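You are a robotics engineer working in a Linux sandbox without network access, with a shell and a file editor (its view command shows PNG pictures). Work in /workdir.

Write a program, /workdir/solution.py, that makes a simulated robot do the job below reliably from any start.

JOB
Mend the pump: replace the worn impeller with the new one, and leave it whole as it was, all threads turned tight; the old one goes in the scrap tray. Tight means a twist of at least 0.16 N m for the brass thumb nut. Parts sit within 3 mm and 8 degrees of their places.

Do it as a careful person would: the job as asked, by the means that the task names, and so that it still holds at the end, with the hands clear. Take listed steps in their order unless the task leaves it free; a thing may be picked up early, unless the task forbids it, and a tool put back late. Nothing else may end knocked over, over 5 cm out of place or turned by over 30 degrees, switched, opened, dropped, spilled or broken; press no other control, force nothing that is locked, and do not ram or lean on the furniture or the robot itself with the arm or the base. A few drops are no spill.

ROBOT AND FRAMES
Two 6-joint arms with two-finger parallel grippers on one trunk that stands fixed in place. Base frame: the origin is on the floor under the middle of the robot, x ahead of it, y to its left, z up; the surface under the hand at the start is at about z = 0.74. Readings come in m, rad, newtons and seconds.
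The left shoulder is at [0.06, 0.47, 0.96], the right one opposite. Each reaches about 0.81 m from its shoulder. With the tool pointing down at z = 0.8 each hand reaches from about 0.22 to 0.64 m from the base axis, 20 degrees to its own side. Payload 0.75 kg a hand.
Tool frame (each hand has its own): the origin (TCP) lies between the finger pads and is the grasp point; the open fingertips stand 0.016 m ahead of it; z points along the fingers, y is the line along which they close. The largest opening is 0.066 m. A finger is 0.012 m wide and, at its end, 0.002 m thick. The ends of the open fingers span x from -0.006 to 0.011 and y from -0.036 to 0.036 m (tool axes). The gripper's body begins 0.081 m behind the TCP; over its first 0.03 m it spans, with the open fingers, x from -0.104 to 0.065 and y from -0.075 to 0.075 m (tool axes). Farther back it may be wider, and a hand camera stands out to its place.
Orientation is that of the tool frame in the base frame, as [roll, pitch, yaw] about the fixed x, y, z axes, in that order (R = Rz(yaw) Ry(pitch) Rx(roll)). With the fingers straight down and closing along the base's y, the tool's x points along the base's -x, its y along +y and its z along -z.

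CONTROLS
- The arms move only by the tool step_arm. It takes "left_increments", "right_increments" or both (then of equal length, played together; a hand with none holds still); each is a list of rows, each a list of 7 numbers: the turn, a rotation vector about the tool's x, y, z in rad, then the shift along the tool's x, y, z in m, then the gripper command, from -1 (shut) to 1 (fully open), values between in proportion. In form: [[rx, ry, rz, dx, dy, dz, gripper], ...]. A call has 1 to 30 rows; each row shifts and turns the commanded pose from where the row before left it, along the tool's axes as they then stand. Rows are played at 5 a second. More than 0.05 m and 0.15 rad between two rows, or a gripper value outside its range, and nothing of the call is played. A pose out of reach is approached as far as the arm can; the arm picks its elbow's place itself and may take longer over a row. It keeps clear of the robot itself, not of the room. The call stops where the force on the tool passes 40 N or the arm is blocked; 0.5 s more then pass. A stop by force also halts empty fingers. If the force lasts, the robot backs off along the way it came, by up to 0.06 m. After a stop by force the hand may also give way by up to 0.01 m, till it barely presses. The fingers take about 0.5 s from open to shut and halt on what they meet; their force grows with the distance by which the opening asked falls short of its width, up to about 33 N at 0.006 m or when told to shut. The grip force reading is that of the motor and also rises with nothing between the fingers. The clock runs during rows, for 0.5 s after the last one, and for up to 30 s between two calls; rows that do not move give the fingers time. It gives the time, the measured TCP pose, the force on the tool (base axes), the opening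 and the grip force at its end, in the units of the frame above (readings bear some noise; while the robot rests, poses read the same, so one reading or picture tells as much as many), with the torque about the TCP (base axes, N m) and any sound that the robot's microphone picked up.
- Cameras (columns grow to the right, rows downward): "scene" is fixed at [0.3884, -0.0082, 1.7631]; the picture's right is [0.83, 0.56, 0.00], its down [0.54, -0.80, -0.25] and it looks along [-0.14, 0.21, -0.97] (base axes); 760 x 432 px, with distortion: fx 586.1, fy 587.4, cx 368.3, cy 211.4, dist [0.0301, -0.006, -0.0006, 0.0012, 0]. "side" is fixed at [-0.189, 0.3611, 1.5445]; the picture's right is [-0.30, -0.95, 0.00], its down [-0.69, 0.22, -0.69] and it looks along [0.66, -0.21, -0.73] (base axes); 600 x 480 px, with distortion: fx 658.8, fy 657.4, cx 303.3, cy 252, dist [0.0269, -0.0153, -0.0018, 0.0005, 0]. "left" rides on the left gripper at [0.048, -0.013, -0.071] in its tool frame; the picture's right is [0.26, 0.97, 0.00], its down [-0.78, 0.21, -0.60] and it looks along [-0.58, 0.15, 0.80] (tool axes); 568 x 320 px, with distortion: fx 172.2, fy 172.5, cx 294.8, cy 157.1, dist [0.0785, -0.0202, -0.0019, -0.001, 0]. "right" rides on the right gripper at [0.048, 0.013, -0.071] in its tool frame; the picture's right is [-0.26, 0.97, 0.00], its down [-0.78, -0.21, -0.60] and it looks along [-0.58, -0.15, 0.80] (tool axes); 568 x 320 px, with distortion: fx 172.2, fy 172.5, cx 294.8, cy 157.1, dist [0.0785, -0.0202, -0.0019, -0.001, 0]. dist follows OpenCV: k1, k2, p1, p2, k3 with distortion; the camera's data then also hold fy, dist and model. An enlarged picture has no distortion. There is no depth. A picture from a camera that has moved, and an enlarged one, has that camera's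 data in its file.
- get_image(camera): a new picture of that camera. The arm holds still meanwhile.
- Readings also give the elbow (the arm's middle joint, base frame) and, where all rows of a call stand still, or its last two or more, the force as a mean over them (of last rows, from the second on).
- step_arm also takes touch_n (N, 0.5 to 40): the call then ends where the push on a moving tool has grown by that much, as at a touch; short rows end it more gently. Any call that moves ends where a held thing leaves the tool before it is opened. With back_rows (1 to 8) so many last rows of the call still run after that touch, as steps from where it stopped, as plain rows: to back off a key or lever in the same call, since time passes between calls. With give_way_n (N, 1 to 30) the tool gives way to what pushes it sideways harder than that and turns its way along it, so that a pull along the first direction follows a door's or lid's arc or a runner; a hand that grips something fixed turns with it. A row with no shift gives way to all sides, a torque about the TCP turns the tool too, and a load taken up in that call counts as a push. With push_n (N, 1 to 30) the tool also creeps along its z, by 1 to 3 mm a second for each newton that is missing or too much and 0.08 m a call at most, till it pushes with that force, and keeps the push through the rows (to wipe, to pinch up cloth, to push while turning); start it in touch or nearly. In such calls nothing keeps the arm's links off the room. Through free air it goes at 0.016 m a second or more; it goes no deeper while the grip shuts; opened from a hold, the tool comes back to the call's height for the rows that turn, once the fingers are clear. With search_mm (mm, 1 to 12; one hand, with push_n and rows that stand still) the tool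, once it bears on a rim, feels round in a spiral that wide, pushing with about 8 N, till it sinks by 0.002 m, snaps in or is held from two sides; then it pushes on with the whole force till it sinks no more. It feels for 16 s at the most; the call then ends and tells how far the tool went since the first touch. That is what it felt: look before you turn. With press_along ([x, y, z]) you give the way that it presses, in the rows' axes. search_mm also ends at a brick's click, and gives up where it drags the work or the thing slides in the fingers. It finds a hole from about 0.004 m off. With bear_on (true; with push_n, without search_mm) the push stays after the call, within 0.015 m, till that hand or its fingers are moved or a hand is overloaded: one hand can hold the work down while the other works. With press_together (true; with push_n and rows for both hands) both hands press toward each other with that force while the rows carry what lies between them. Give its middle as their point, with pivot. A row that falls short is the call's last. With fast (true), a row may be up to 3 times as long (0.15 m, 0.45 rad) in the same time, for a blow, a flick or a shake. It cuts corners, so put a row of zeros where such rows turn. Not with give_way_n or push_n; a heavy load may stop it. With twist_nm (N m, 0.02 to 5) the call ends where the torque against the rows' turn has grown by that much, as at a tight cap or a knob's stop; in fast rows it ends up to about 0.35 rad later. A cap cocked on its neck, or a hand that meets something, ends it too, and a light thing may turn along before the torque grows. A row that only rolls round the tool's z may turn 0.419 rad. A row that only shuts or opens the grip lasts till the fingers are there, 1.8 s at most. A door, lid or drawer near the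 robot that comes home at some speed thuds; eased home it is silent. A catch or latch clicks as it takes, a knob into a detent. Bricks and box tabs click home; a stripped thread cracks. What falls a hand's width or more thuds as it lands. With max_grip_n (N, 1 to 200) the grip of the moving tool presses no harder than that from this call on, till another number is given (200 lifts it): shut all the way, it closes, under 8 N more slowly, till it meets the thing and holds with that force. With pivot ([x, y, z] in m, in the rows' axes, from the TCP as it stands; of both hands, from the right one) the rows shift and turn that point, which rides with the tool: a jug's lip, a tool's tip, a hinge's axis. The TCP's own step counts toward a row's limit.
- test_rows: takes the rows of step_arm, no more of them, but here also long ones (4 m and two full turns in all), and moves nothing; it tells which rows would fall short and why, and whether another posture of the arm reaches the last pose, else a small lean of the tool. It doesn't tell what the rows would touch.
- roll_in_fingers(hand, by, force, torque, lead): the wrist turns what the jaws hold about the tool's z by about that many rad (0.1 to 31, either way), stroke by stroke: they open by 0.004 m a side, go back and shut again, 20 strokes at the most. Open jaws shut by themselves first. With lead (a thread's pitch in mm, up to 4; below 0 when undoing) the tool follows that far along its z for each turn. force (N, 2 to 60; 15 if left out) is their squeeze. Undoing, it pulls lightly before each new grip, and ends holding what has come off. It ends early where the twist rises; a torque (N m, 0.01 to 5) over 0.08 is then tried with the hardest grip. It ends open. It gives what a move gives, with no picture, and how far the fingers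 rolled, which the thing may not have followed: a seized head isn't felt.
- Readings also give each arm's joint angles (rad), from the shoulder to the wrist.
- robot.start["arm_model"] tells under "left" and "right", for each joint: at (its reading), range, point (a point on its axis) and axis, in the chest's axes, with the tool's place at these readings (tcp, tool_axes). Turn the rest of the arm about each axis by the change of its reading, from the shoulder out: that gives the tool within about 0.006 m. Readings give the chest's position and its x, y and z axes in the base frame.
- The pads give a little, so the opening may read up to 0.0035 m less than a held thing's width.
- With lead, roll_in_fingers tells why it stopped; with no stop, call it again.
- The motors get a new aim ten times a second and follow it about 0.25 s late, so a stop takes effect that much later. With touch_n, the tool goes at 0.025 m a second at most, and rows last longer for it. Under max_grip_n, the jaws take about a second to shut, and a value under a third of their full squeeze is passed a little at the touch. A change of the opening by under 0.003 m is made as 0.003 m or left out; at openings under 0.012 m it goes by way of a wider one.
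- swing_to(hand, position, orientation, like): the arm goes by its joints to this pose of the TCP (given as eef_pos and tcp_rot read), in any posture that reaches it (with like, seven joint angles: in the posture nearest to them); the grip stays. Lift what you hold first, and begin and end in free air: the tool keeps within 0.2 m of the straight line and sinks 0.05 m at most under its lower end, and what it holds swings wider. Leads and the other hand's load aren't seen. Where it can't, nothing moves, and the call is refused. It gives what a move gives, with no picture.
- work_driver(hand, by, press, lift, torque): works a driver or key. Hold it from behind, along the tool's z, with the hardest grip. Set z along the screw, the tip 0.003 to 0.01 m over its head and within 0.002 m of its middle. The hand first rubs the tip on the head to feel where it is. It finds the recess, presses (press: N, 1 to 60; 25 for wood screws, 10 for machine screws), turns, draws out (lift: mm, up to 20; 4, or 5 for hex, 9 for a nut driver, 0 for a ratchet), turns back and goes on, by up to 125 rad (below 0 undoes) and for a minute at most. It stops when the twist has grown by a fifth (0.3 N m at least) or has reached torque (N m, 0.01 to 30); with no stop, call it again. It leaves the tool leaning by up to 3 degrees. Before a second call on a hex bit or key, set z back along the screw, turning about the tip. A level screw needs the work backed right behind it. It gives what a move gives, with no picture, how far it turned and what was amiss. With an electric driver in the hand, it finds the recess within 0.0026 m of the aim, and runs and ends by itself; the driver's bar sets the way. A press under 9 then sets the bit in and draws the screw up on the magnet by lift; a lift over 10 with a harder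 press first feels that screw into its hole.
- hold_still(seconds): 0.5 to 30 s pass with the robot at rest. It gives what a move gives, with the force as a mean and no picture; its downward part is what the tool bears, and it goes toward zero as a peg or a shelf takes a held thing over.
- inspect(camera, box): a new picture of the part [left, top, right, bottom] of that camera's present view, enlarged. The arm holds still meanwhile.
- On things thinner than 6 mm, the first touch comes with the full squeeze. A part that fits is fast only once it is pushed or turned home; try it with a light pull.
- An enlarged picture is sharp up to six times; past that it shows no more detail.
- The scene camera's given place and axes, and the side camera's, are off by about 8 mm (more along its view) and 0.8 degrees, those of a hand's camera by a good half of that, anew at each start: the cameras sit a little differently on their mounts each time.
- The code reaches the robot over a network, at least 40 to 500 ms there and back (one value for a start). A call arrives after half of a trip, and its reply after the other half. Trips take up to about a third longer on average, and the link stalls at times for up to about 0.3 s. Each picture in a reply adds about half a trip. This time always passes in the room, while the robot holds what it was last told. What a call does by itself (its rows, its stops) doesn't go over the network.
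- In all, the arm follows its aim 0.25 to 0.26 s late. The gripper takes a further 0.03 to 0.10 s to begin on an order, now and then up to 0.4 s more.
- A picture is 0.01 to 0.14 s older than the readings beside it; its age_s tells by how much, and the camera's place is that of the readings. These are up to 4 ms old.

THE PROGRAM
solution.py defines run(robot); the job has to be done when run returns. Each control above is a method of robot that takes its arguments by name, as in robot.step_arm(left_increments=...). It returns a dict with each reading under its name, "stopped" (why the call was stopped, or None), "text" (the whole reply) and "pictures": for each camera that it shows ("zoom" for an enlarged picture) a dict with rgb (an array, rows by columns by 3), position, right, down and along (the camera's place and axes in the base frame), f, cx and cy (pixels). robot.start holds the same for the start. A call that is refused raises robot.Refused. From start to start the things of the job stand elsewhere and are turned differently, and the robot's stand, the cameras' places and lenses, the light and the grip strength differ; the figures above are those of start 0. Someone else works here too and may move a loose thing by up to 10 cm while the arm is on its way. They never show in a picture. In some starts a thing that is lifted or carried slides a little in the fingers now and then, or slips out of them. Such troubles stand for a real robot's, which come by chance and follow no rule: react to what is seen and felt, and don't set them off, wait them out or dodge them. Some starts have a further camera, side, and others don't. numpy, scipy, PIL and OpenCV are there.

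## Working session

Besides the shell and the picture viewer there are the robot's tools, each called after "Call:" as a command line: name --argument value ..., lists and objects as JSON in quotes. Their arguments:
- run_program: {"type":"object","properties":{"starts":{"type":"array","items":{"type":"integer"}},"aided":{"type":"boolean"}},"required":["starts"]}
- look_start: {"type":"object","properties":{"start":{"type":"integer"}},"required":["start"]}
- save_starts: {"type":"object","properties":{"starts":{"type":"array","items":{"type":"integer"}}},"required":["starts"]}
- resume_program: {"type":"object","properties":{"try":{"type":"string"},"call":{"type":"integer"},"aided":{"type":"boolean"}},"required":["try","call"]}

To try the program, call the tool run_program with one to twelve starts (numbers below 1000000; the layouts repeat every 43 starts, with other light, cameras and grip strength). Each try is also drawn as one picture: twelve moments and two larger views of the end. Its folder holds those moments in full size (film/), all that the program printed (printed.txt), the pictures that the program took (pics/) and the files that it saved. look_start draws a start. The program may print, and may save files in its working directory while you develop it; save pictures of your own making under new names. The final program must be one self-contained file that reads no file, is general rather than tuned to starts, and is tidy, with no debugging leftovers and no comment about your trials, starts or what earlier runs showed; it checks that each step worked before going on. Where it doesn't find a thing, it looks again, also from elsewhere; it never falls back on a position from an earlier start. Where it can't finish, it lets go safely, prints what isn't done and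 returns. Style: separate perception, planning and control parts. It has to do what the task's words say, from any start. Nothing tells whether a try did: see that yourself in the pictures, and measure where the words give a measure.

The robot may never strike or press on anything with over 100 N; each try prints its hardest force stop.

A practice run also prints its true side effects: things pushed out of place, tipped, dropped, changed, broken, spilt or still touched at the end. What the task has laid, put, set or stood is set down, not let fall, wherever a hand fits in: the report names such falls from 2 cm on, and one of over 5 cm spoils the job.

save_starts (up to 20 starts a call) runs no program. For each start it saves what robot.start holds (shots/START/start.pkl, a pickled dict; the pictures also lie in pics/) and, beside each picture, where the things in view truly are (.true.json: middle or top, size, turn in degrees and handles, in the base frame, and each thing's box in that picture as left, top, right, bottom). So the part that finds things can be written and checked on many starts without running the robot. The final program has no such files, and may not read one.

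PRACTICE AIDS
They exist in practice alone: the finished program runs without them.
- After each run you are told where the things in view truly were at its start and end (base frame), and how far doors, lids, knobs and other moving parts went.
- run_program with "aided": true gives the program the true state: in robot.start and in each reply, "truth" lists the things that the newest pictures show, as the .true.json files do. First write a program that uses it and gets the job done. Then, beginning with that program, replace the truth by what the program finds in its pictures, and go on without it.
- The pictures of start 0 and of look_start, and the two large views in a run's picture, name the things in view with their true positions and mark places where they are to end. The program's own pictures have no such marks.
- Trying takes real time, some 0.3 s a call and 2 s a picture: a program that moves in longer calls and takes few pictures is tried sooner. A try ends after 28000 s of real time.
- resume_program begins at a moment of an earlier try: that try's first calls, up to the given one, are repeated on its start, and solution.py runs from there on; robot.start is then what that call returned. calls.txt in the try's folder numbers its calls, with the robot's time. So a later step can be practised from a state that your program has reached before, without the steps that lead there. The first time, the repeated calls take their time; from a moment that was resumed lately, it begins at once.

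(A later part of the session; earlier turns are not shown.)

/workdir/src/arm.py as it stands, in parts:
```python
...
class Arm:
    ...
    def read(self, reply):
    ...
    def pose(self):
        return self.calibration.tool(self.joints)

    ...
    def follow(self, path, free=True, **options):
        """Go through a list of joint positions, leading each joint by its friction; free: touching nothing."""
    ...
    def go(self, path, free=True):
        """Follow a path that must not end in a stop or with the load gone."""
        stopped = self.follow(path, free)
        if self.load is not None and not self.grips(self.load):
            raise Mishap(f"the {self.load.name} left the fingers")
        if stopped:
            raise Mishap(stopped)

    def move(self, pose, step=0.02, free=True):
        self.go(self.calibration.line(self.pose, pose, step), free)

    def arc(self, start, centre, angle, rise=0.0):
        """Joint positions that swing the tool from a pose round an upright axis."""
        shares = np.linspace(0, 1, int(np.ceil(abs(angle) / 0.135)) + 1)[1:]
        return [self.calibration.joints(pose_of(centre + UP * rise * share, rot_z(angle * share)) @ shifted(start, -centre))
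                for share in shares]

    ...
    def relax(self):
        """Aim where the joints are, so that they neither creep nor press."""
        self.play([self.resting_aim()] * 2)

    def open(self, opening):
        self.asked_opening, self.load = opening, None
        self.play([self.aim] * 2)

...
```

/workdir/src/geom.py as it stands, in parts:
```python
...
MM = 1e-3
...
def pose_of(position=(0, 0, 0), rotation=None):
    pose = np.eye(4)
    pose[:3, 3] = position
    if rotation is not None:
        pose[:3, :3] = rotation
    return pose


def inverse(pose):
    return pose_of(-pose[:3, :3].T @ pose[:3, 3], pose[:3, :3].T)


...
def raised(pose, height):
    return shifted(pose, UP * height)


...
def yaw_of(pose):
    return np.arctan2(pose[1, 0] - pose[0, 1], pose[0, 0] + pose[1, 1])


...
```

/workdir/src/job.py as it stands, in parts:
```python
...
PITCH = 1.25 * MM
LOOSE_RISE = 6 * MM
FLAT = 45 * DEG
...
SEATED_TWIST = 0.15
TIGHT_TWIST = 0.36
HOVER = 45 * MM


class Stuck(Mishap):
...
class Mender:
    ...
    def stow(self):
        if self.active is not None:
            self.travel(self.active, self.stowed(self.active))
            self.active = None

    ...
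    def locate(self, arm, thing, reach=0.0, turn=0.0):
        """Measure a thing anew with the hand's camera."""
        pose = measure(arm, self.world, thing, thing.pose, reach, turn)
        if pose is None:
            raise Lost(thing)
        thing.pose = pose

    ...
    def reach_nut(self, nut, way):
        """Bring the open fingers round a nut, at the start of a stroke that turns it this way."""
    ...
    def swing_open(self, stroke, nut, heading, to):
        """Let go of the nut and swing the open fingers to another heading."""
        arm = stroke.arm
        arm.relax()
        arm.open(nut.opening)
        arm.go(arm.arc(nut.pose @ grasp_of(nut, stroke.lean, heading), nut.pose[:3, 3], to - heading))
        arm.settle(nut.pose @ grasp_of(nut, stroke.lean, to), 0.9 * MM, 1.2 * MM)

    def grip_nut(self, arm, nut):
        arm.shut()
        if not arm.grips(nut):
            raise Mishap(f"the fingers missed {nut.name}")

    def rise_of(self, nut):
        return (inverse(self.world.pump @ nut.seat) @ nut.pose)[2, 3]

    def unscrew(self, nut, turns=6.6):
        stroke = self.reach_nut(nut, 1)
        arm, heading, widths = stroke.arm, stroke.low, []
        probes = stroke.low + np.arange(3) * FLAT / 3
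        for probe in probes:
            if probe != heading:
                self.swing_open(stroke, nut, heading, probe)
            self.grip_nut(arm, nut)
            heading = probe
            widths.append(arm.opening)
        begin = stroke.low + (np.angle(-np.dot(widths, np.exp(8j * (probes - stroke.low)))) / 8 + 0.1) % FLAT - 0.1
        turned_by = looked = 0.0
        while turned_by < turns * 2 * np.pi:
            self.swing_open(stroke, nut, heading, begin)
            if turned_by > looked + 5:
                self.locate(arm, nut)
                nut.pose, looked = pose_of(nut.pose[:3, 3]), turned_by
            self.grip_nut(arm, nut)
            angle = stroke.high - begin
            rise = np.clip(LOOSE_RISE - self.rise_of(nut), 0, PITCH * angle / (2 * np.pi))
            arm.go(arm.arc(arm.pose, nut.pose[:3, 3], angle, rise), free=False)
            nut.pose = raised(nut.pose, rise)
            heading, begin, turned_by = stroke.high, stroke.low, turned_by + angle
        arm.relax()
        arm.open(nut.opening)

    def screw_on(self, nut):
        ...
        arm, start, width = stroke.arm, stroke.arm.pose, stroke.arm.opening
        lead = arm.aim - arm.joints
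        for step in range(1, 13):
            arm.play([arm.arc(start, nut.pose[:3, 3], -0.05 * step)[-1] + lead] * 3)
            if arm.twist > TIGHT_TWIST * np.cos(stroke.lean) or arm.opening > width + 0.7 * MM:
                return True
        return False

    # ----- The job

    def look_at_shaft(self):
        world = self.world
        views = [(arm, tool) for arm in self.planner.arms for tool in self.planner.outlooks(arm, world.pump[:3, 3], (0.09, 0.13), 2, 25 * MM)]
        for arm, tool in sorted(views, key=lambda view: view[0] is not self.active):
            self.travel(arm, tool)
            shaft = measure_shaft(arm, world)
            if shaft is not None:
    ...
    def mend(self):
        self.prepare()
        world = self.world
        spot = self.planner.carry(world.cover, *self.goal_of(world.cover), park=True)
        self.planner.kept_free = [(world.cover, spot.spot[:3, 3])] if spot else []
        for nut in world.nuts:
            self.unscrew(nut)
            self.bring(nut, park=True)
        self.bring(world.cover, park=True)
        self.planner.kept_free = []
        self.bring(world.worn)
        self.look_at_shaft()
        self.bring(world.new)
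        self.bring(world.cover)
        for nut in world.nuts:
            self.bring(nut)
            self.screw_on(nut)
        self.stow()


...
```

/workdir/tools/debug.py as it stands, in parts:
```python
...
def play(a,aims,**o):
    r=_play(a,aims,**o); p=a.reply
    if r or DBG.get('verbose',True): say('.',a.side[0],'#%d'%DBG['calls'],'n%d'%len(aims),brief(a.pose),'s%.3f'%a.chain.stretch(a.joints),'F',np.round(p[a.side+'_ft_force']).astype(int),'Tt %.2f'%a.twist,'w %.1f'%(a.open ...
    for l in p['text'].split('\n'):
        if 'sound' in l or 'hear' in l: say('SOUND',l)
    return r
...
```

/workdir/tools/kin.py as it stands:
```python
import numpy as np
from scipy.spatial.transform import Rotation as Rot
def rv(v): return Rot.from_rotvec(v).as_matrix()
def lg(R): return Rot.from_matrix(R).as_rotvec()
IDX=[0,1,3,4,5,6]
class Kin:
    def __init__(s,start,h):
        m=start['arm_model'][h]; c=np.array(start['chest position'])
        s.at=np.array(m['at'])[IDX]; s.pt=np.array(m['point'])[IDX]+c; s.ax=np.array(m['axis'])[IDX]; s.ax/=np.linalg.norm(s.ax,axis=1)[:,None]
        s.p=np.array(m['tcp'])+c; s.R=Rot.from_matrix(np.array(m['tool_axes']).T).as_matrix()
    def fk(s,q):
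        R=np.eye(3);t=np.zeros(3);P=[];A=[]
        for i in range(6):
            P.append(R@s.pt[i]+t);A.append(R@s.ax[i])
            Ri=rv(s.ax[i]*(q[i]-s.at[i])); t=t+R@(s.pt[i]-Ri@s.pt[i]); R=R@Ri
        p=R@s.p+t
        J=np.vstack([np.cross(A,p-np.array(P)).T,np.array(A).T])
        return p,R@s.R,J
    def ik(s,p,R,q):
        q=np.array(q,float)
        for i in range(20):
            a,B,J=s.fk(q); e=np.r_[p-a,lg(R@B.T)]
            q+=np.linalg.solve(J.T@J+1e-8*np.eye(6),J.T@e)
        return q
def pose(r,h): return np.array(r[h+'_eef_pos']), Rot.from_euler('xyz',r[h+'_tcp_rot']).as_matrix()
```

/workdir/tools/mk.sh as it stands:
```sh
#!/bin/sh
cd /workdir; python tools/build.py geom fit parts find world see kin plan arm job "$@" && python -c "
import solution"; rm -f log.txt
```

```bash
cd /workdir && cat src/geom.py src/fit.py src/kin.py tools/debug.py
```

```text
import itertools
from collections import namedtuple
from functools import cache

import cv2
import numpy as np
from scipy.optimize import least_squares
from scipy.spatial import ConvexHull
from scipy.spatial.transform import Rotation

# ---------------------------------------------------------------------------
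# Geometry. A pose is a 4 x 4 matrix, a twist is [shift, rotation vector].
# ---------------------------------------------------------------------------

MM = 1e-3
DEG = np.pi / 180
UP = np.array([0.0, 0.0, 1.0])


def rot(vector):
    return cv2.Rodrigues(np.asarray(vector, float))[0]


def rot_z(angle):
    return rot([0.0, 0.0, angle])


def rot_vector(matrix):
    return Rotation.from_matrix(matrix).as_rotvec()


def pose_of(position=(0, 0, 0), rotation=None):
    pose = np.eye(4)
    pose[:3, 3] = position
    if rotation is not None:
        pose[:3, :3] = rotation
    return pose


def inverse(pose):
    return pose_of(-pose[:3, :3].T @ pose[:3, 3], pose[:3, :3].T)


def apply(pose, points):
    return np.asarray(points, float) @ pose[:3, :3].T + pose[:3, 3]


def shifted(pose, shift):
    """The pose moved along the axes of its parent frame."""
    return pose_of(shift) @ pose


def raised(pose, height):
    return shifted(pose, UP * height)


def turned(pose, angle):
    """The pose turned about its own z."""
    return pose @ pose_of(rotation=rot_z(angle))


def nudged(pose, twist):
    """The pose moved by a twist about its own origin, along its parent's axes."""
    return pose_of(pose[:3, 3] + twist[:3], rot(twist[3:]) @ pose[:3, :3])


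def twist_between(start, end):
    return np.r_[end[:3, 3] - start[:3, 3], rot_vector(end[:3, :3] @ start[:3, :3].T)]


def yaw_of(pose):
    return np.arctan2(pose[1, 0] - pose[0, 1], pose[0, 0] + pose[1, 1])


def upright(pose):
    return pose_of(pose[:3, 3], rot_z(yaw_of(pose)))


def tilt_of(pose):
    return np.arccos(np.clip(pose[2, 2], -1, 1))


def wrap(angle, period=2 * np.pi):
    return (angle + period / 2) % period - period / 2


def polar(radius, angle, height=0.0):
    return np.array([radius * np.cos(angle), radius * np.sin(angle), height])


def length(vector):
    return float(np.linalg.norm(vector))


def unit(vectors):
    return vectors / (np.linalg.norm(vectors, axis=-1, keepdims=True) + 1e-12)


def ball(centre, radius):
    """Points that outline a ball."""
    return centre + radius * unit(np.array(list(itertools.product((-1, 0, 1), repeat=3))))
from geom import *

# ---------------------------------------------------------------------------
# Perception: fitting the edges of a known shape to pictures
# ---------------------------------------------------------------------------


class Solid:
    """A convex body."""

    def __init__(self, corners, planes=None):
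        self.corners = np.asarray(corners, float)
        self.planes = np.unique(ConvexHull(self.corners).equations.round(7), axis=0) if planes is None else planes
        self.low, self.high = self.corners.min(axis=0), self.corners.max(axis=0)

    def moved(self, pose):
        return Solid(apply(pose, self.corners), self.planes @ inverse(pose))


class Shape:
    """A rigid thing: the edges that show in a picture and the solids that hide them."""

    def __init__(self, step=1.0 * MM):
        self.step = step
        self.points = np.zeros((0, 3))
        self.tangents = np.zeros((0, 3))
        self.tags = np.zeros(0, object)
        self.rods = []
        self.solids = []

    def curve(self, points, tangents, tag=""):
        self.points = np.vstack([self.points, points])
        self.tangents = np.vstack([self.tangents, unit(np.asarray(tangents))])
        self.tags = np.r_[self.tags, [tag] * len(points)]

    def ring(self, radius, height, centre=(0, 0), tag=""):
        angles = np.linspace(0, 2 * np.pi, max(24, int(2 * np.pi * radius / self.step)), endpoint=False)
        c, s = np.cos(angles), np.sin(angles)
        self.curve(np.c_[centre[0] + radius * c, centre[1] + radius * s, height + 0 * c], np.c_[-s, c, 0 * c], tag)

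    def line(self, start, end, tag=""):
        start, end = np.asarray(start, float), np.asarray(end, float)
        count = max(6, int(length(end - start) / self.step))
        share = (np.arange(count)[:, None] + 1) / (count + 1)
        self.curve(start + share * (end - start), np.tile(end - start, (count, 1)), tag)

    def polygon(self, corners, tag=""):
        for start, end in zip(corners, np.roll(corners, -1, axis=0)):
            self.line(start, end, tag)

    def rod(self, start, end, radius, tag=""):
        """A cylinder's two outlines, which depend on where it is seen from."""
        self.rods.append((np.asarray(start, float), np.asarray(end, float), radius, tag))

    def solid(self, corners):
        self.solids.append(Solid(corners))

    def drum(self, profile, centre=(0, 0)):
        """A convex solid of revolution, given as (radius, height) pairs."""
        angles = np.linspace(0, 2 * np.pi, 24, endpoint=False)
        self.solid([polar(r, a, h) + [centre[0], centre[1], 0] for r, h in profile for a in angles])

    def block(self, low, high):
        self.solid([[x, y, z] for x in (low[0], high[0]) for y in (low[1], high[1]) for z in (low[2], high[2])])

    def joined(self, other, pose=np.eye(4), edges=True):
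        """A new shape: this one with another standing at a pose in its frame."""
        both = Shape()
        both.points, both.tangents, both.tags, both.rods = self.points, self.tangents, self.tags, list(self.rods)
        both.solids = self.solids + [solid.moved(pose) for solid in other.solids]
        if edges:
            both.points = np.vstack([self.points, apply(pose, other.points)])
            both.tangents = np.vstack([self.tangents, other.tangents @ pose[:3, :3].T])
            both.tags = np.r_[self.tags, other.tags]
            both.rods += [(apply(pose, a), apply(pose, b), r, tag) for a, b, r, tag in other.rods]
        return both

    def edges_from(self, eye):
        """Points, tangents and tags of all edges as seen from a point, hidden or not."""
        outlines = Shape()
        for start, end, radius, tag in self.rods:
            axis = unit(end - start)
            across = (eye - start) - ((eye - start) @ axis) * axis
            if length(across) > 1.5 * radius:
                cosine = radius / length(across)
                for side in (-1, 1):
                    out = cosine * unit(across) + side * np.sqrt(1 - cosine ** 2) * np.cross(axis, unit(across))
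                    outlines.line(start + radius * out, end + radius * out, tag)
        return (np.vstack([self.points, outlines.points]), np.vstack([self.tangents, outlines.tangents]),
                np.r_[self.tags, outlines.tags])

    def hides(self, eye, points, margin=-0.15 * MM):
        """Which of the points are hidden from the eye by the solids, grown by a margin."""
        hidden = np.zeros(len(points), bool)
        for solid in self.solids:
            outside = solid.planes[:, :3] @ eye + solid.planes[:, 3] - margin
            slope = (points - eye) @ solid.planes[:, :3].T
            share = -outside / np.where(np.abs(slope) < 1e-12, 1e-12, slope)
            enter = np.where(slope < 0, share, 0).max(axis=1)
            leave = np.where(slope >= 0, share, 1).min(axis=1)
            hidden |= enter < np.minimum(leave, 1)
        return hidden

    def distance(self, points, most):
        """How far each point is from the nearest solid; near corners it is underrated."""
        distance = np.full(len(points), most)
        low, high = points.min(axis=0) - most, points.max(axis=0) + most
        for solid in self.solids:
            if np.all(solid.low < high) and np.all(solid.high > low):
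                near = np.all((points > solid.low - most) & (points < solid.high + most), axis=1)
                outside = points[near] @ solid.planes[:, :3].T + solid.planes[:, 3]
                distance[near] = np.minimum(distance[near], outside.max(axis=1))
        return distance


class View:
    """One picture with its lens, and the camera's pose in whatever frame the caller works in."""

    def __init__(self, picture, pose=None):
        self.rgb = np.ascontiguousarray(picture["rgb"], np.uint8)
        self.height, self.width = self.rgb.shape[:2]
        self.focal = np.array([picture["f"], picture.get("fy", picture["f"])])
        self.centre = np.array([picture["cx"], picture["cy"]]) - 0.5
        self.dist = np.asarray(picture.get("dist", np.zeros(5)), float)
        axes = np.column_stack([picture["right"], picture["down"], picture["along"]])
        self.given_pose = pose_of(picture["position"], Rotation.from_matrix(axes).as_matrix())
        self.pose = self.given_pose if pose is None else pose
        self.blinds = []
        self.lab = cv2.cvtColor(self.rgb.astype(np.float32) / 255, cv2.COLOR_RGB2Lab)
        self.smooth = cv2.GaussianBlur(self.lab, (0, 0), 0.8)

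    def project(self, points):
        """Pixels of points given in the view's working frame; far off the picture if behind the lens."""
        local = apply(inverse(self.pose), points)
        flat = local[..., :2] / np.maximum(local[..., 2:], 1e-4)
        if self.dist.any():
            k1, k2, p1, p2 = self.dist[:4]
            x, y = flat[..., 0], flat[..., 1]
            r2 = np.minimum(x * x + y * y, 3.5)
            gain = 1 + k1 * r2 + k2 * r2 * r2
            flat = np.stack([x * gain + 2 * p1 * x * y + p2 * (r2 + 2 * x * x),
                             y * gain + p1 * (r2 + 2 * y * y) + 2 * p2 * x * y], axis=-1)
        return flat * self.focal + self.centre

    def rays(self, pixels):
        flat = (np.asarray(pixels, float).reshape(-1, 2) - self.centre) / self.focal
        if self.dist.any():
            flat = cv2.undistortPoints(flat[:, None], np.eye(3), self.dist)[:, 0]
        return unit(np.c_[flat, np.ones(len(flat))]) @ self.pose[:3, :3].T

    def on_level(self, pixels, height):
        """Where the rays through these pixels meet a horizontal plane."""
        rays, eye = self.rays(pixels), self.pose[:3, 3]
        return eye + rays * ((height - eye[2]) / np.minimum(rays[:, 2], -1e-6))[:, None]

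    def inside(self, pixels, border=0):
        return np.all((pixels >= border) & (pixels <= [self.width - 1 - border, self.height - 1 - border]), axis=-1)

    def shows(self, points):
        """Which points lie in the picture and not behind one of its blinds: (shape, pose, margin)."""
        shown = self.inside(self.project(points), 3)
        for shape, pose, margin in self.blinds:
            into = inverse(pose)
            shown[shown] = ~shape.hides(apply(into, self.pose[:3, 3]), apply(into, points[shown]), margin)
        return shown

    def pick(self, image, points):
        """An image's values at the pixels nearest to where points show."""
        columns, rows = np.rint(np.clip(self.project(points), 0, [self.width - 1, self.height - 1])).astype(int).T
        return image[rows, columns]

    def sample(self, image, pixels):
        pixels = np.asarray(pixels, np.float32)
        return cv2.remap(image, pixels[..., 0], pixels[..., 1], cv2.INTER_LINEAR, borderMode=cv2.BORDER_REPLICATE)


class EdgeSearch:
    """The visible edge points of a shape in one view, each with the picture's edges found across it."""

    CANDIDATES = 4

    def __init__(self, view, shape, pose, reach):
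        self.view = view
        eye = apply(inverse(pose), view.pose[:3, 3])
        points, tangents, tags = shape.edges_from(eye)
        pixels = view.project(apply(pose, points))
        keep = view.shows(apply(pose, points))
        keep[keep] = ~shape.hides(eye, points[keep])
        self.points, self.tags, self.pixels = points[keep], tags[keep], pixels[keep]
        along = unit(view.project(apply(pose, self.points + 1e-4 * tangents[keep])) - self.pixels)
        self.normals = along[:, ::-1] * [-1, 1]
        self.offsets = self.strengths = np.zeros((0, self.CANDIDATES))
        if len(self.points):
            self.find_edges(along, int(np.ceil(reach)) + 2)

    def find_edges(self, along, reach):
        steps = np.arange(-reach, reach + 1.0)
        lines = self.pixels[:, None] + steps[None, :, None] * self.normals[:, None]
        profile = np.mean([self.view.sample(self.view.smooth, lines + side * along[:, None])
                           for side in (-1.5, 0, 1.5)], axis=0)
        slope = np.linalg.norm(profile[:, 2:] - profile[:, :-2], axis=2) / 2
        slope /= 0.5 + np.minimum(profile[:, 1:-1, 0], 60) / 100
        before, middle, after = slope[:, :-2], slope[:, 1:-1], slope[:, 2:]
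        peaks = np.where((middle >= before) & (middle > after), middle, 0)
        fine = steps[2:-2] + 0.5 * (before - after) / np.minimum(before - 2 * middle + after, -1e-6)
        best = np.argsort(-peaks, axis=1)[:, :self.CANDIDATES]
        peaks = np.take_along_axis(peaks, best, axis=1)
        self.offsets = np.take_along_axis(fine, best, axis=1)
        self.strengths = peaks ** 4 / (peaks ** 4 + 0.9 ** 4) * (0.6 + 0.4 * peaks / (peaks + 3))

    def travel(self, pose):
        """How far each point lies across its edge at this pose, in pixels from where the search was made."""
        return np.sum((self.view.project(apply(pose, self.points)) - self.pixels) * self.normals, axis=1)

    def match(self, pose, spread):
        """For each point the miss to the edges near it and how much that counts."""
        misses = self.offsets - self.travel(pose)[:, None]
        weights = self.strengths * np.exp(-0.5 * np.minimum((misses / spread) ** 2, 50))
        total = weights.sum(axis=1)
        return (weights * misses).sum(axis=1) / (total + 1e-9), total / (total + 0.15), weights.max(axis=1)

    def jacobian(self, pose):
        here = self.travel(pose)
        return np.column_stack([(self.travel(nudged(pose, 1e-6 * step)) - here) / 1e-6 for step in np.eye(6)])


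class Fit:
    """A shape's pose as found in pictures; support is the share of its visible edges that were seen."""

    def __init__(self, pose, information, searches):
        self.pose, self.information, self.searches = pose, information, searches
        self.hits = np.concatenate([s.match(pose, 1.5)[2] for s in searches])
        self.tags = np.concatenate([s.tags for s in searches])
        self.count = len(self.hits)
        self.support = float(self.hits.sum() / max(self.count, 1))

    def support_of(self, *tags):
        hits = self.hits[np.isin(self.tags, tags)]
        return float(hits.mean()) if len(hits) > 5 else np.nan


def fit_shape(views, shape, guess, doubt, reach):
    """Pull a shape (or one for each view) onto the views' edges. doubt: the guess's standard error as a twist."""
    shapes = shape if isinstance(shape, list) else [shape] * len(views)
    stiffness = np.diag(1 / np.asarray(doubt, float) ** 2)
    pose, information = guess, stiffness
    spread = max(reach / 2, 1.0)
    while True:
        searches = [EdgeSearch(view, seen, pose, 2 * spread + 2) for view, seen in zip(views, shapes)]
        jacobians = [search.jacobian(pose) for search in searches]
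        for _ in range(6):
            information, pull = stiffness.copy(), stiffness @ twist_between(pose, guess)
            for search, jacobian in zip(searches, jacobians):
                miss, weight, _ = search.match(pose, spread)
                weighted = jacobian.T * (weight / (4 * spread ** 2))
                information += weighted @ jacobian
                pull += weighted @ miss
            pose = nudged(pose, np.linalg.solve(information, pull))
        if spread <= 1.0:
            return Fit(pose, information, searches)
        spread = max(spread / 1.7, 1.0)
from geom import *

# ---------------------------------------------------------------------------
# Planning: the arm's kinematics and their calibration
# ---------------------------------------------------------------------------

MOVING_JOINTS = [0, 1, 3, 4, 5, 6]


def sweep(start, end):
    """Joint positions on the straight way in joint space."""
    change = np.abs(end - start)
    count = int(np.ceil(max(change @ [18, 18, 16, 8, 8, 2.8], change.sum() / 0.13, 2)))
    return np.linspace(start, end, count + 1)[1:]


class Chain:
    """The arm as its motors report it: waist, shoulder, elbow and a spherical wrist."""

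    def __init__(self, start, side):
        model = start["arm_model"][side]
        points = np.array(model["point"])[MOVING_JOINTS]
        at = np.array(model["at"])[MOVING_JOINTS]
        self.limits = np.array(model["range"])[MOVING_JOINTS]
        self.shoulder = points[1] + np.round(start["chest position"], 3)
        upper, fore = points[2] - points[1], points[4] - points[2]
        self.upper, self.fore, self.hand = length(upper), length(fore), length(model["tcp"] - points[4])
        self.crank = at[2] - np.arccos(unit(upper) @ unit(fore))
        mirror = np.sign(model["axis"][0][2])
        self.signs = np.array([mirror, 1, 1, mirror, 1, mirror])

    def links(self, joints):
        """The elbow, the wrist and the tool's pose."""
        waist, shoulder, elbow, roll, pitch, spin = joints * self.signs
        heading = rot_z(waist)
        elbow_at = self.shoulder + heading @ rot([0, shoulder + self.crank, 0]) @ UP * self.upper
        forearm = heading @ rot([0, shoulder + elbow, 0])
        wrist_at = elbow_at + forearm[:, 2] * self.fore
        axes = forearm @ rot_z(roll) @ rot([0, pitch, 0]) @ rot_z(spin)
        return elbow_at, wrist_at, pose_of(wrist_at + axes[:, 2] * self.hand, axes)

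    def forward(self, joints):
        return self.links(joints)[2]

    def inverse(self, poses):
        """Joint angles with the elbow up, for one pose or many; a pose out of reach gives the stretched arm."""
        x, y, z = np.moveaxis(poses[..., :3, 3] - poses[..., :3, 2] * self.hand - self.shoulder, -1, 0)
        cosine = (x * x + y * y + z * z - self.upper ** 2 - self.fore ** 2) / (2 * self.upper * self.fore)
        waist, bend = np.arctan2(y, x), np.arccos(np.clip(cosine, -1, 1))
        raised = np.arctan2(self.fore * np.sin(bend), self.upper + self.fore * np.cos(bend))
        shoulder, elbow = np.arctan2(np.hypot(x, y), z) - raised - self.crank, bend + self.crank
        forearm = Rotation.from_euler("ZY", np.c_[waist.ravel(), (shoulder + elbow).ravel()]).inv().as_matrix()
        rest = forearm.reshape(poses[..., :3, :3].shape) @ poses[..., :3, :3]
        roll, spin = np.arctan2(rest[..., 1, 2], rest[..., 0, 2]), np.arctan2(rest[..., 2, 1], -rest[..., 2, 0])
        pitch = np.arccos(np.clip(rest[..., 2, 2], -1, 1))
        return np.stack([waist, shoulder, elbow, roll, pitch, spin], axis=-1) * self.signs

    def stretch(self, joints):
        """The distance from the shoulder to the wrist."""
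        bend = joints[..., 2] - self.crank
        return np.sqrt(self.upper ** 2 + self.fore ** 2 + 2 * self.upper * self.fore * np.cos(bend))


class Calibration:
    """Where the tool truly is: offsets of the joints, of the arm's stand and of the camera on the hand."""

    JOINT_DOUBT = np.array([0.02, 0.02, 0.02, 0.06, 0.05, 0.03])
    STAND_DOUBT = np.array([0.012, 0.012, 0.006, 0.01, 0.01, 0.02])
    SIGHT_NOISE = np.array([0.25 * MM] * 3 + [0.12 * DEG] * 3)

    def __init__(self, chain, mount):
        self.chain = chain
        self.first_mount, self.mount_doubt = mount, np.array([4 * MM] * 3 + [0.5 * DEG] * 3)
        self.sightings = []
        self.set_values(np.zeros(18))

    def set_values(self, values):
        self.values = values
        self.offsets = values[:6]
        self.stand = nudged(pose_of(self.chain.shoulder), values[6:12]) @ pose_of(-self.chain.shoulder)
        self.mount = nudged(self.first_mount, values[12:])

    def set_mount(self, mount):
        self.first_mount, self.mount_doubt = mount, np.array([0.15 * MM] * 3 + [0.12 * DEG] * 3)
        self.set_values(np.r_[self.values[:12], np.zeros(6)])

    def tool(self, joints):
        return self.stand @ self.chain.forward(joints + self.offsets)

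    def camera(self, joints):
        return self.tool(joints) @ self.mount

    def joints(self, poses):
        return self.chain.inverse(inverse(self.stand) @ poses) - self.offsets

    def line(self, start, end, step=0.02):
        """Joint positions that carry the tool along a straight line."""
        twist = twist_between(start, end)
        count = int(np.ceil(max(length(twist[:3]) / step, length(twist[3:]) / 0.12, 1)))
        return [self.joints(nudged(start, twist * (k + 1) / count)) for k in range(count)]

    def add_sighting(self, joints, landmark, seen, information):
        """The landmark, whose true pose is known, was seen at a pose in the camera's frame."""
        spread = np.linalg.inv(information) + np.diag(self.SIGHT_NOISE ** 2)
        self.sightings.append((joints, landmark, seen, np.linalg.cholesky(np.linalg.inv(spread)).T))
        self.solve()

    def misfit(self, values):
        self.set_values(values)
        misses = [weight @ twist_between(landmark, self.camera(joints) @ seen)
                  for joints, landmark, seen, weight in self.sightings]
        softened = [miss / (1 + miss @ miss / 36) ** 0.25 for miss in misses]
        return np.concatenate(softened + [values / np.r_[self.JOINT_DOUBT, self.STAND_DOUBT, self.mount_doubt]])

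    def solve(self):
        self.set_values(least_squares(self.misfit, self.values, x_scale=1e-3, max_nfev=30).x)
# ---- debugging layer (never part of the final program)
import pickle, time, traceback, functools
np.set_printoptions(suppress=True,linewidth=220,precision=3)
LOG=[]; TXT=open('log.txt','w'); DEPTH=[0]; DBG={'calls':0,'m':None}
def say(*a): print(' '*DEPTH[0]+' '.join(str(x) for x in a),file=TXT,flush=True)
def tw(a,b): t=twist_between(a,b); return np.r_[t[:3]*1e3,t[3:]/DEG].round(1)
def brief(x):
    if isinstance(x,Arm): return x.side
    if isinstance(x,Thing): return x.name
    if isinstance(x,FixedCamera): return x.name
    if isinstance(x,np.ndarray) and x.shape==(4,4): return '[%.1f %.1f %.1f y%.0f t%.1f]'%(*(x[:3,3]*1e3),yaw_of(x if x[2,2]>0 else x@np.diag([-1.,1,-1,1]))/DEG,min(tilt_of(x),np.pi-tilt_of(x))/DEG)
    if isinstance(x,tuple) and hasattr(x,'_fields'): return type(x).__name__+'('+' '.join(brief(v) for v in x)+')'
    if isinstance(x,float): return '%.4g'%x
    if isinstance(x,(World,View,Mender,Planner,list)): return ''
    return str(x)[:100]
def traced(f,name):
    @functools.wraps(f)
    def g(*a,**k):
        t0=time.process_time(); say('>',name,*[brief(x) for x in a],*[brief(x) for x in k.values()],'#%d'%DBG['calls']); DEPTH[0]+=1
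        try: r=f(*a,**k)
        except Exception as e:
            say('!!',name,type(e).__name__,e); raise
        finally: DEPTH[0]-=1
        dt=time.process_time()-t0
        if r is not None or dt>3: say('<',name,brief(r),'%.0fs'%dt if dt>3 else '')
        return r
    return g
for _n,_f in list(vars(Mender).items()):
    if callable(_f) and not _n.startswith('__') and not isinstance(_f,staticmethod) and _n not in ('goal_of','rise_of','hover','grip_nut','check_hold'): setattr(Mender,_n,traced(_f,_n))
for _n in ('carry','stroke','landing','any_spot'): setattr(Planner,_n,traced(getattr(Planner,_n),_n))
for _n in ('seek','find_pump','measure_shaft'): globals()[_n]=traced(globals()[_n],_n)
_fit_shape=fit_shape
def fit_shape(views,shape,guess,doubt,reach):
    f=_fit_shape(views,shape,guess,doubt,reach); v=views[0]; s=f.searches[0]
    if not hasattr(v,'jpg'): v.jpg=cv2.imencode('.jpg',v.rgb,[1,92])[1]
    name={NUT:'nut',COVER:'cover',IMPELLER:'imp',TRAY:'tray',LEAFLET:'leaf',SHAFT:'shaft'}.get(shape,'pump') if not isinstance(shape,list) else 'fingers'
    LOG.append(dict(tag=name,jpg=v.jpg,focal=v.focal,centre=v.centre,dist=v.dist,pose=v.pose,given=v.given_pose,joints=getattr(v,'joints',None),tool=getattr(v,'tool',None),fit=f.pose,guess=guess,support=f.support,
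        px=v.project(apply(f.pose,s.points)).astype(np.float32),hit=s.match(f.pose,1.5)[2].astype(np.float16)))
    say('fit',len(LOG)-1,name,'sup %.2f n %d'%(f.support,f.count),'bore %.2f'%f.support_of('bore') if name=='imp' else '',brief(f.pose),'moved',tw(guess,f.pose))
    return f
_play=Arm.play
def play(a,aims,**o):
    r=_play(a,aims,**o); p=a.reply
    if r or DBG.get('verbose',True): say('.',a.side[0],'#%d'%DBG['calls'],'n%d'%len(aims),brief(a.pose),'s%.3f'%a.chain.stretch(a.joints),'F',np.round(p[a.side+'_ft_force']).astype(int),'Tt %.2f'%a.twist,'w %.1f'%(a.opening*1e3),('STOP '+r) if r else '')
    for l in p['text'].split('\n'):
        if 'sound' in l or 'hear' in l: say('SOUND',l)
    return r
Arm.play=play
class Spy:
    def __init__(s,robot): s.r=robot; s.start=robot.start; s.Refused=robot.Refused
    def __getattr__(s,n):
        def f(**k):
            DBG['calls']+=1; r=getattr(s.r,n)(**k)
            for t in [t for t in r.get('truth') or [] if 'centre' in t]:
                key=t['name']; now=(tuple(t['centre']),t.get('yaw'),t.get('tilt'))
                seen=DBG.setdefault('truth',{}).setdefault(key,[])
                if now not in seen[-3 if 'nut' in key else -1:]: seen.append(now); say('truth',key[:14],*now)
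            return r
        return f
_init=Mender.__init__
def init(m,robot): DBG['m']=m; _init(m,robot)
Mender.__init__=init
_run=run
def run(robot):
    t0=time.process_time()
    try: _run(Spy(robot))
    except Exception: say(traceback.format_exc()); print(traceback.format_exc()[-600:])
    finally:
        m=DBG['m']; print('calls',DBG['calls'],'cpu %.0f'%(time.process_time()-t0))
        pickle.dump(dict(log=LOG,cal={a.side:a.calibration.values for a in m.arms}),open('log.pkl','wb'))
```

```bash
cd /workdir && cp -r src old/src_c4 && python - <<'EOF'
import re
s=open('src/job.py').read()
a=s.index("    def unscrew(self, nut, turns=6.6):")
b=s.index("    # ----- The job")
new='''    def feel_flats(self, stroke, nut, way):
        """Grip a nut at three headings; the openings tell at which one near the stroke's start its flats lie."""
        start = heading = stroke.low if way > 0 else stroke.high
        turns, widths = np.arange(3) * FLAT / 3, []
        for turn in turns:
            if turn:
                self.swing_open(stroke, nut, heading, start + way * turn)
            self.grip_nut(stroke.arm, nut)
            heading = start + way * turn
            widths.append(stroke.arm.opening)
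        flats = start + way * ((np.angle(-np.dot(widths, np.exp(8j * turns))) / 8 + 0.1) % FLAT - 0.1)
        self.swing_open(stroke, nut, heading, flats)
        return flats

    def leave_nut(self, arm, nut):
        arm.open(nut.opening)
        arm.move(raised(arm.pose, 35 * MM), 0.008)
        self.locate(arm, nut, 6 * MM)

    def unscrew(self, nut, turns=6.6):
        stroke = self.reach_nut(nut, 1)
        arm, begin = stroke.arm, self.feel_flats(stroke, nut, 1)
        turned_by = looked = 0.0
        while True:
            self.grip_nut(arm, nut)
            angle = stroke.high - begin
            rise = np.clip(LOOSE_RISE - self.rise_of(nut), 0, PITCH * angle / (2 * np.pi))
            arm.go(arm.arc(arm.pose, nut.pose[:3, 3], angle, rise), free=False)
            nut.pose, begin, turned_by = raised(nut.pose, rise), stroke.low, turned_by + angle
            if turned_by > turns * 2 * np.pi:
                break
            self.swing_open(stroke, nut, stroke.high, stroke.low)
            if turned_by > looked + LOOK_EVERY:
                self.locate(arm, nut)
                nut.pose, looked = pose_of(nut.pose[:3, 3]), turned_by
        arm.relax()
        self.leave_nut(arm, nut)

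    def run_down(self, nut):
        """Turn a nut down its stud till it resists."""
        stroke = self.reach_nut(nut, -1)
        arm, angle = stroke.arm, stroke.low - stroke.high
        turned_by = looked = 0.0
        while turned_by < 9 * 2 * np.pi:
            self.grip_nut(arm, nut)
            start, sink = arm.pose, np.clip(self.rise_of(nut), 0, -PITCH * angle / (2 * np.pi))
            stopped = arm.follow(arm.arc(start, nut.pose[:3, 3], angle, -sink), False, twist_nm=SEATED_TWIST)
            share = ((yaw_of(start @ inverse(arm.pose)) + 0.2) % (2 * np.pi) - 0.2) / -angle if stopped else 1
            nut.pose, turned_by = raised(nut.pose, -sink * share), turned_by - angle * share
            if (stopped or arm.twist > 1.5 * SEATED_TWIST) and self.rise_of(nut) < 2 * MM:
                break
            self.swing_open(stroke, nut, stroke.high + angle * share, stroke.high)
            if stopped or turned_by > looked + LOOK_EVERY:
                self.locate(arm, nut)
                nut.pose, looked = pose_of(nut.pose[:3, 3]), turned_by
        self.leave_nut(arm, nut)

    def tighten(self, nut):
        """Turn a nut on by its flats, in small steps; True once its twist is high enough."""
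        stroke = self.reach_nut(nut, -1)
        arm, begin, most = stroke.arm, self.feel_flats(stroke, nut, -1), 0.0
        for _ in range(3):
            self.grip_nut(arm, nut)
            start, lead, narrowest = arm.pose, arm.aim - arm.joints, arm.opening
            for heading in np.arange(begin - 0.04, stroke.low - 0.15, -0.04)[:24]:
                arm.play([arm.arc(start, nut.pose[:3, 3], heading - begin)[-1] + lead] * 3)
                most, narrowest = max(most, arm.twist / np.cos(stroke.lean)), min(narrowest, arm.opening)
                if most > AMPLE_TWIST or arm.opening > narrowest + 0.7 * MM:
                    break
            if most > TIGHT_TWIST:
                break
            begin = stroke.high + 0.1 - (stroke.high + 0.1 - heading) % FLAT
            self.swing_open(stroke, nut, heading, begin)
        self.leave_nut(arm, nut)
        return most > TIGHT_TWIST

'''
s=s[:a]+new+s[b:]
s=s.replace('''TIGHT_TWIST = 0.36
''','''TIGHT_TWIST = 0.3
AMPLE_TWIST = 0.36
LOOK_EVERY = 10.0
''')
s=s.replace('''            self.screw_on(nut)
        self.stow()''','''            self.run_down(nut)
        for nut in world.nuts * 2:
            if not self.tighten(nut):
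                self.run_down(nut)
                self.tighten(nut)
        self.stow()''')
open('src/job.py','w').write(s)
EOF
tools/mk.sh tools/debug.py
```

```text
(no output)
```

Call:
run_program --starts '[5,0,31,2]' --aided true

```text
start 5: the program ran to its end; ended at 2517 s after 1293 calls; force stops 0; side effects: none; picture: runs/023_start5/film.png
truly, at the start (base frame, m): new impeller middle [0.455, 0.153, 0.754], turned 44.0 degrees; black pump cover middle [0.424, 0.0, 0.872], turned -90.0 degrees; brass thumb nut middle [0.481, 0.0, 0.868], turned -90.0 degrees; brass thumb nut middle [0.407, 0.047, 0.868], turned -90.0 degrees; brass thumb nut middle [0.407, -0.047, 0.868], turned -90.0 degrees; worn impeller middle [0.429, 0.0, 0.861], turned -90.0 degrees; pump scrap top [0.439, -0.3, 0.744], turned -90.0 degrees; scrap tray middle [0.439, -0.3, 0.757], turned -90.0 degrees
truly, at the end (base frame, m): new impeller middle [0.429, 0.0, 0.861], turned 89.0 degrees; black pump cover middle [0.425, 0.0, 0.872], turned -90.0 degrees; brass thumb nut middle [0.27, -0.03, 0.75], turned 130.0 degrees; brass thumb nut middle [0.278, 0.101, 0.756], turned -158.0 degrees; brass thumb nut middle [0.455, -0.134, 0.756], turned 161.0 degrees; worn impeller middle [0.438, -0.296, 0.758], turned -148.0 degrees; pump scrap top [0.439, -0.3, 0.744], turned -90.0 degrees; scrap tray middle [0.439, -0.3, 0.757], turned -90.0 degrees
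  File "solution.py", line 1780, in g
    try: r=f(*a,**k)
           ~^^^^^^^^
  File "solution.py", line 1589, in bring
    self.recover(mishap)
    ~~~~~~~~~~~~^^^^^^^^
  File "solution.py", line 1780, in g
    try: r=f(*a,**k)
           ~^^^^^^^^
  File "solution.py", line 1603, in recover
    self.find(lost, lost.pose[:3, 3])
    ~~~~~~~~~^^^^^^^^^^^^^^^^^^^^^^^^
  File "solution.py", line 1780, in g
    try: r=f(*a,**k)
           ~^^^^^^^^
  File "solution.py", line 1427, in find
    raise Impasse(f"the {thing.name} is not to be found")
<run_path>.Impasse: the nut 1 is not to be found

calls 1293 cpu 157

start 0: the program ran to its end; ended at 295 s after 83 calls; force stops 0; side effects: none; picture: runs/023_start0/film.png
truly, at the start (base frame, m): new impeller middle [0.358, 0.352, 0.754], turned -27.0 degrees; black pump cover middle [0.265, 0.265, 0.872], turned -45.0 degrees; brass thumb nut middle [0.305, 0.305, 0.868], turned -45.0 degrees; brass thumb nut middle [0.219, 0.286, 0.868], turned -45.0 degrees; brass thumb nut middle [0.286, 0.219, 0.868], turned -45.0 degrees; worn impeller middle [0.268, 0.268, 0.861], turned -45.0 degrees; pump scrap top [0.487, 0.063, 0.744], turned -45.0 degrees; spa pump leaflet middle [0.53, 0.417, 0.873], turned -51.0 degrees; scrap tray middle [0.487, 0.063, 0.757], turned -45.0 degrees
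truly, at the end (base frame, m): new impeller middle [0.358, 0.352, 0.754], turned -27.0 degrees; black pump cover middle [0.265, 0.265, 0.872], turned -45.0 degrees; brass thumb nut middle [0.305, 0.305, 0.868], turned -45.0 degrees; brass thumb nut middle [0.219, 0.286, 0.868], turned -45.0 degrees; brass thumb nut middle [0.286, 0.219, 0.868], turned -45.0 degrees; worn impeller middle [0.268, 0.268, 0.861], turned -45.0 degrees; pump scrap top [0.487, 0.063, 0.744], turned -45.0 degrees; spa pump leaflet middle [0.53, 0.417, 0.873], turned -51.0 degrees; scrap tray middle [0.487, 0.063, 0.757], turned -45.0 degrees
File "solution.py", line 1203, in play
    self.read(self.robot.step_arm(**{self.side + "_increments": batch.tolist()}, **options))
              ~~~~~~~~~~~~~~~~~~~^^^^^^^^^^^^^^^^^^^^^^^^^^^^^^^^^^^^^^^^^^^^^^^^^^^^^^^^^^
  File "solution.py", line 1813, in f
    DBG['calls']+=1; r=getattr(s.r,n)(**k)
                       ~~~~~~~~~~~~~~^^^^^
           ~~~~~~~~~~~~^^
Refused: row 5 steps farther than a row can; nothing moved

calls 83 cpu 56

start 31: the program ran to its end; ended at 3150 s after 1591 calls; force stops 0; side effects: none; picture: runs/023_start31/film.png
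truly, at the start (base frame, m): new impeller middle [0.529, 0.446, 0.754], turned 41.0 degrees; black pump cover middle [0.474, 0.15, 0.872], turned -90.0 degrees; brass thumb nut middle [0.531, 0.15, 0.868], turned -90.0 degrees; brass thumb nut middle [0.457, 0.197, 0.868], turned -90.0 degrees; brass thumb nut middle [0.457, 0.103, 0.868], turned -90.0 degrees; worn impeller middle [0.479, 0.15, 0.861], turned -90.0 degrees; pump scrap top [0.489, -0.15, 0.744], turned -90.0 degrees; scrap tray middle [0.489, -0.15, 0.757], turned -90.0 degrees
truly, at the end (base frame, m): new impeller middle [0.479, 0.15, 0.861], turned 90.0 degrees; black pump cover middle [0.475, 0.151, 0.872], turned -90.0 degrees; brass thumb nut middle [0.531, 0.15, 0.868], turned 103.0 degrees; brass thumb nut middle [0.457, 0.197, 0.868], turned -171.0 degrees; brass thumb nut middle [0.457, 0.103, 0.868], turned -142.0 degrees; worn impeller middle [0.489, -0.149, 0.758], turned 179.0 degrees; pump scrap top [0.489, -0.15, 0.744], turned -90.0 degrees
calls 1591 cpu 137

start 2: the program ran to its end; ended at 2630 s after 1434 calls; force stops 0; side effects: none; picture: runs/023_start2/film.png
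truly, at the start (base frame, m): new impeller middle [0.493, -0.055, 0.754], turned 81.0 degrees; black pump cover middle [0.424, 0.1, 0.872], turned -90.0 degrees; brass thumb nut middle [0.481, 0.1, 0.868], turned -90.0 degrees; brass thumb nut middle [0.407, 0.147, 0.868], turned -90.0 degrees; brass thumb nut middle [0.407, 0.053, 0.868], turned -90.0 degrees; worn impeller middle [0.429, 0.1, 0.861], turned -90.0 degrees; pump scrap top [0.439, -0.2, 0.744], turned -90.0 degrees; spa pump leaflet middle [0.623, 0.225, 0.873], turned -87.0 degrees; scrap tray middle [0.439, -0.2, 0.757], turned -90.0 degrees
truly, at the end (base frame, m): new impeller middle [0.429, 0.099, 0.861], turned 89.0 degrees; black pump cover middle [0.424, 0.1, 0.872], turned -90.0 degrees; brass thumb nut middle [0.481, 0.1, 0.868], turned 112.0 degrees; brass thumb nut middle [0.407, 0.147, 0.868], turned -159.0 degrees; brass thumb nut middle [0.407, 0.053, 0.868], turned -160.0 degrees; worn impeller middle [0.439, -0.199, 0.758], turned -165.0 degrees; pump scrap top [0.439, -0.2, 0.744], turned -90.0 degrees; spa pump leaflet middle [0.623, 0.225, 0.873], turned -87.0 degrees; scrap tray middle [0.439, -0.2, 0.757], turned -90.0 degrees
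 1221, in follow
    stopped = self.play(aims + aims[-1:] * 2, **options)
  File "solution.py", line 1803, in play
    r=_play(a,aims,**o); p=a.reply
  File "solution.py", line 1202, in play
    for batch in np.array_split(rows, (len(rows) + 29) // 30):
                 ~~~~~~~~~~~~~~^^^^^^^^^^^^^^^^^^^^^^^^^^^^^^
    raise ValueError('number sections must be larger than 0.') from None
ValueError: number sections must be larger than 0.

calls 1434 cpu 129
```

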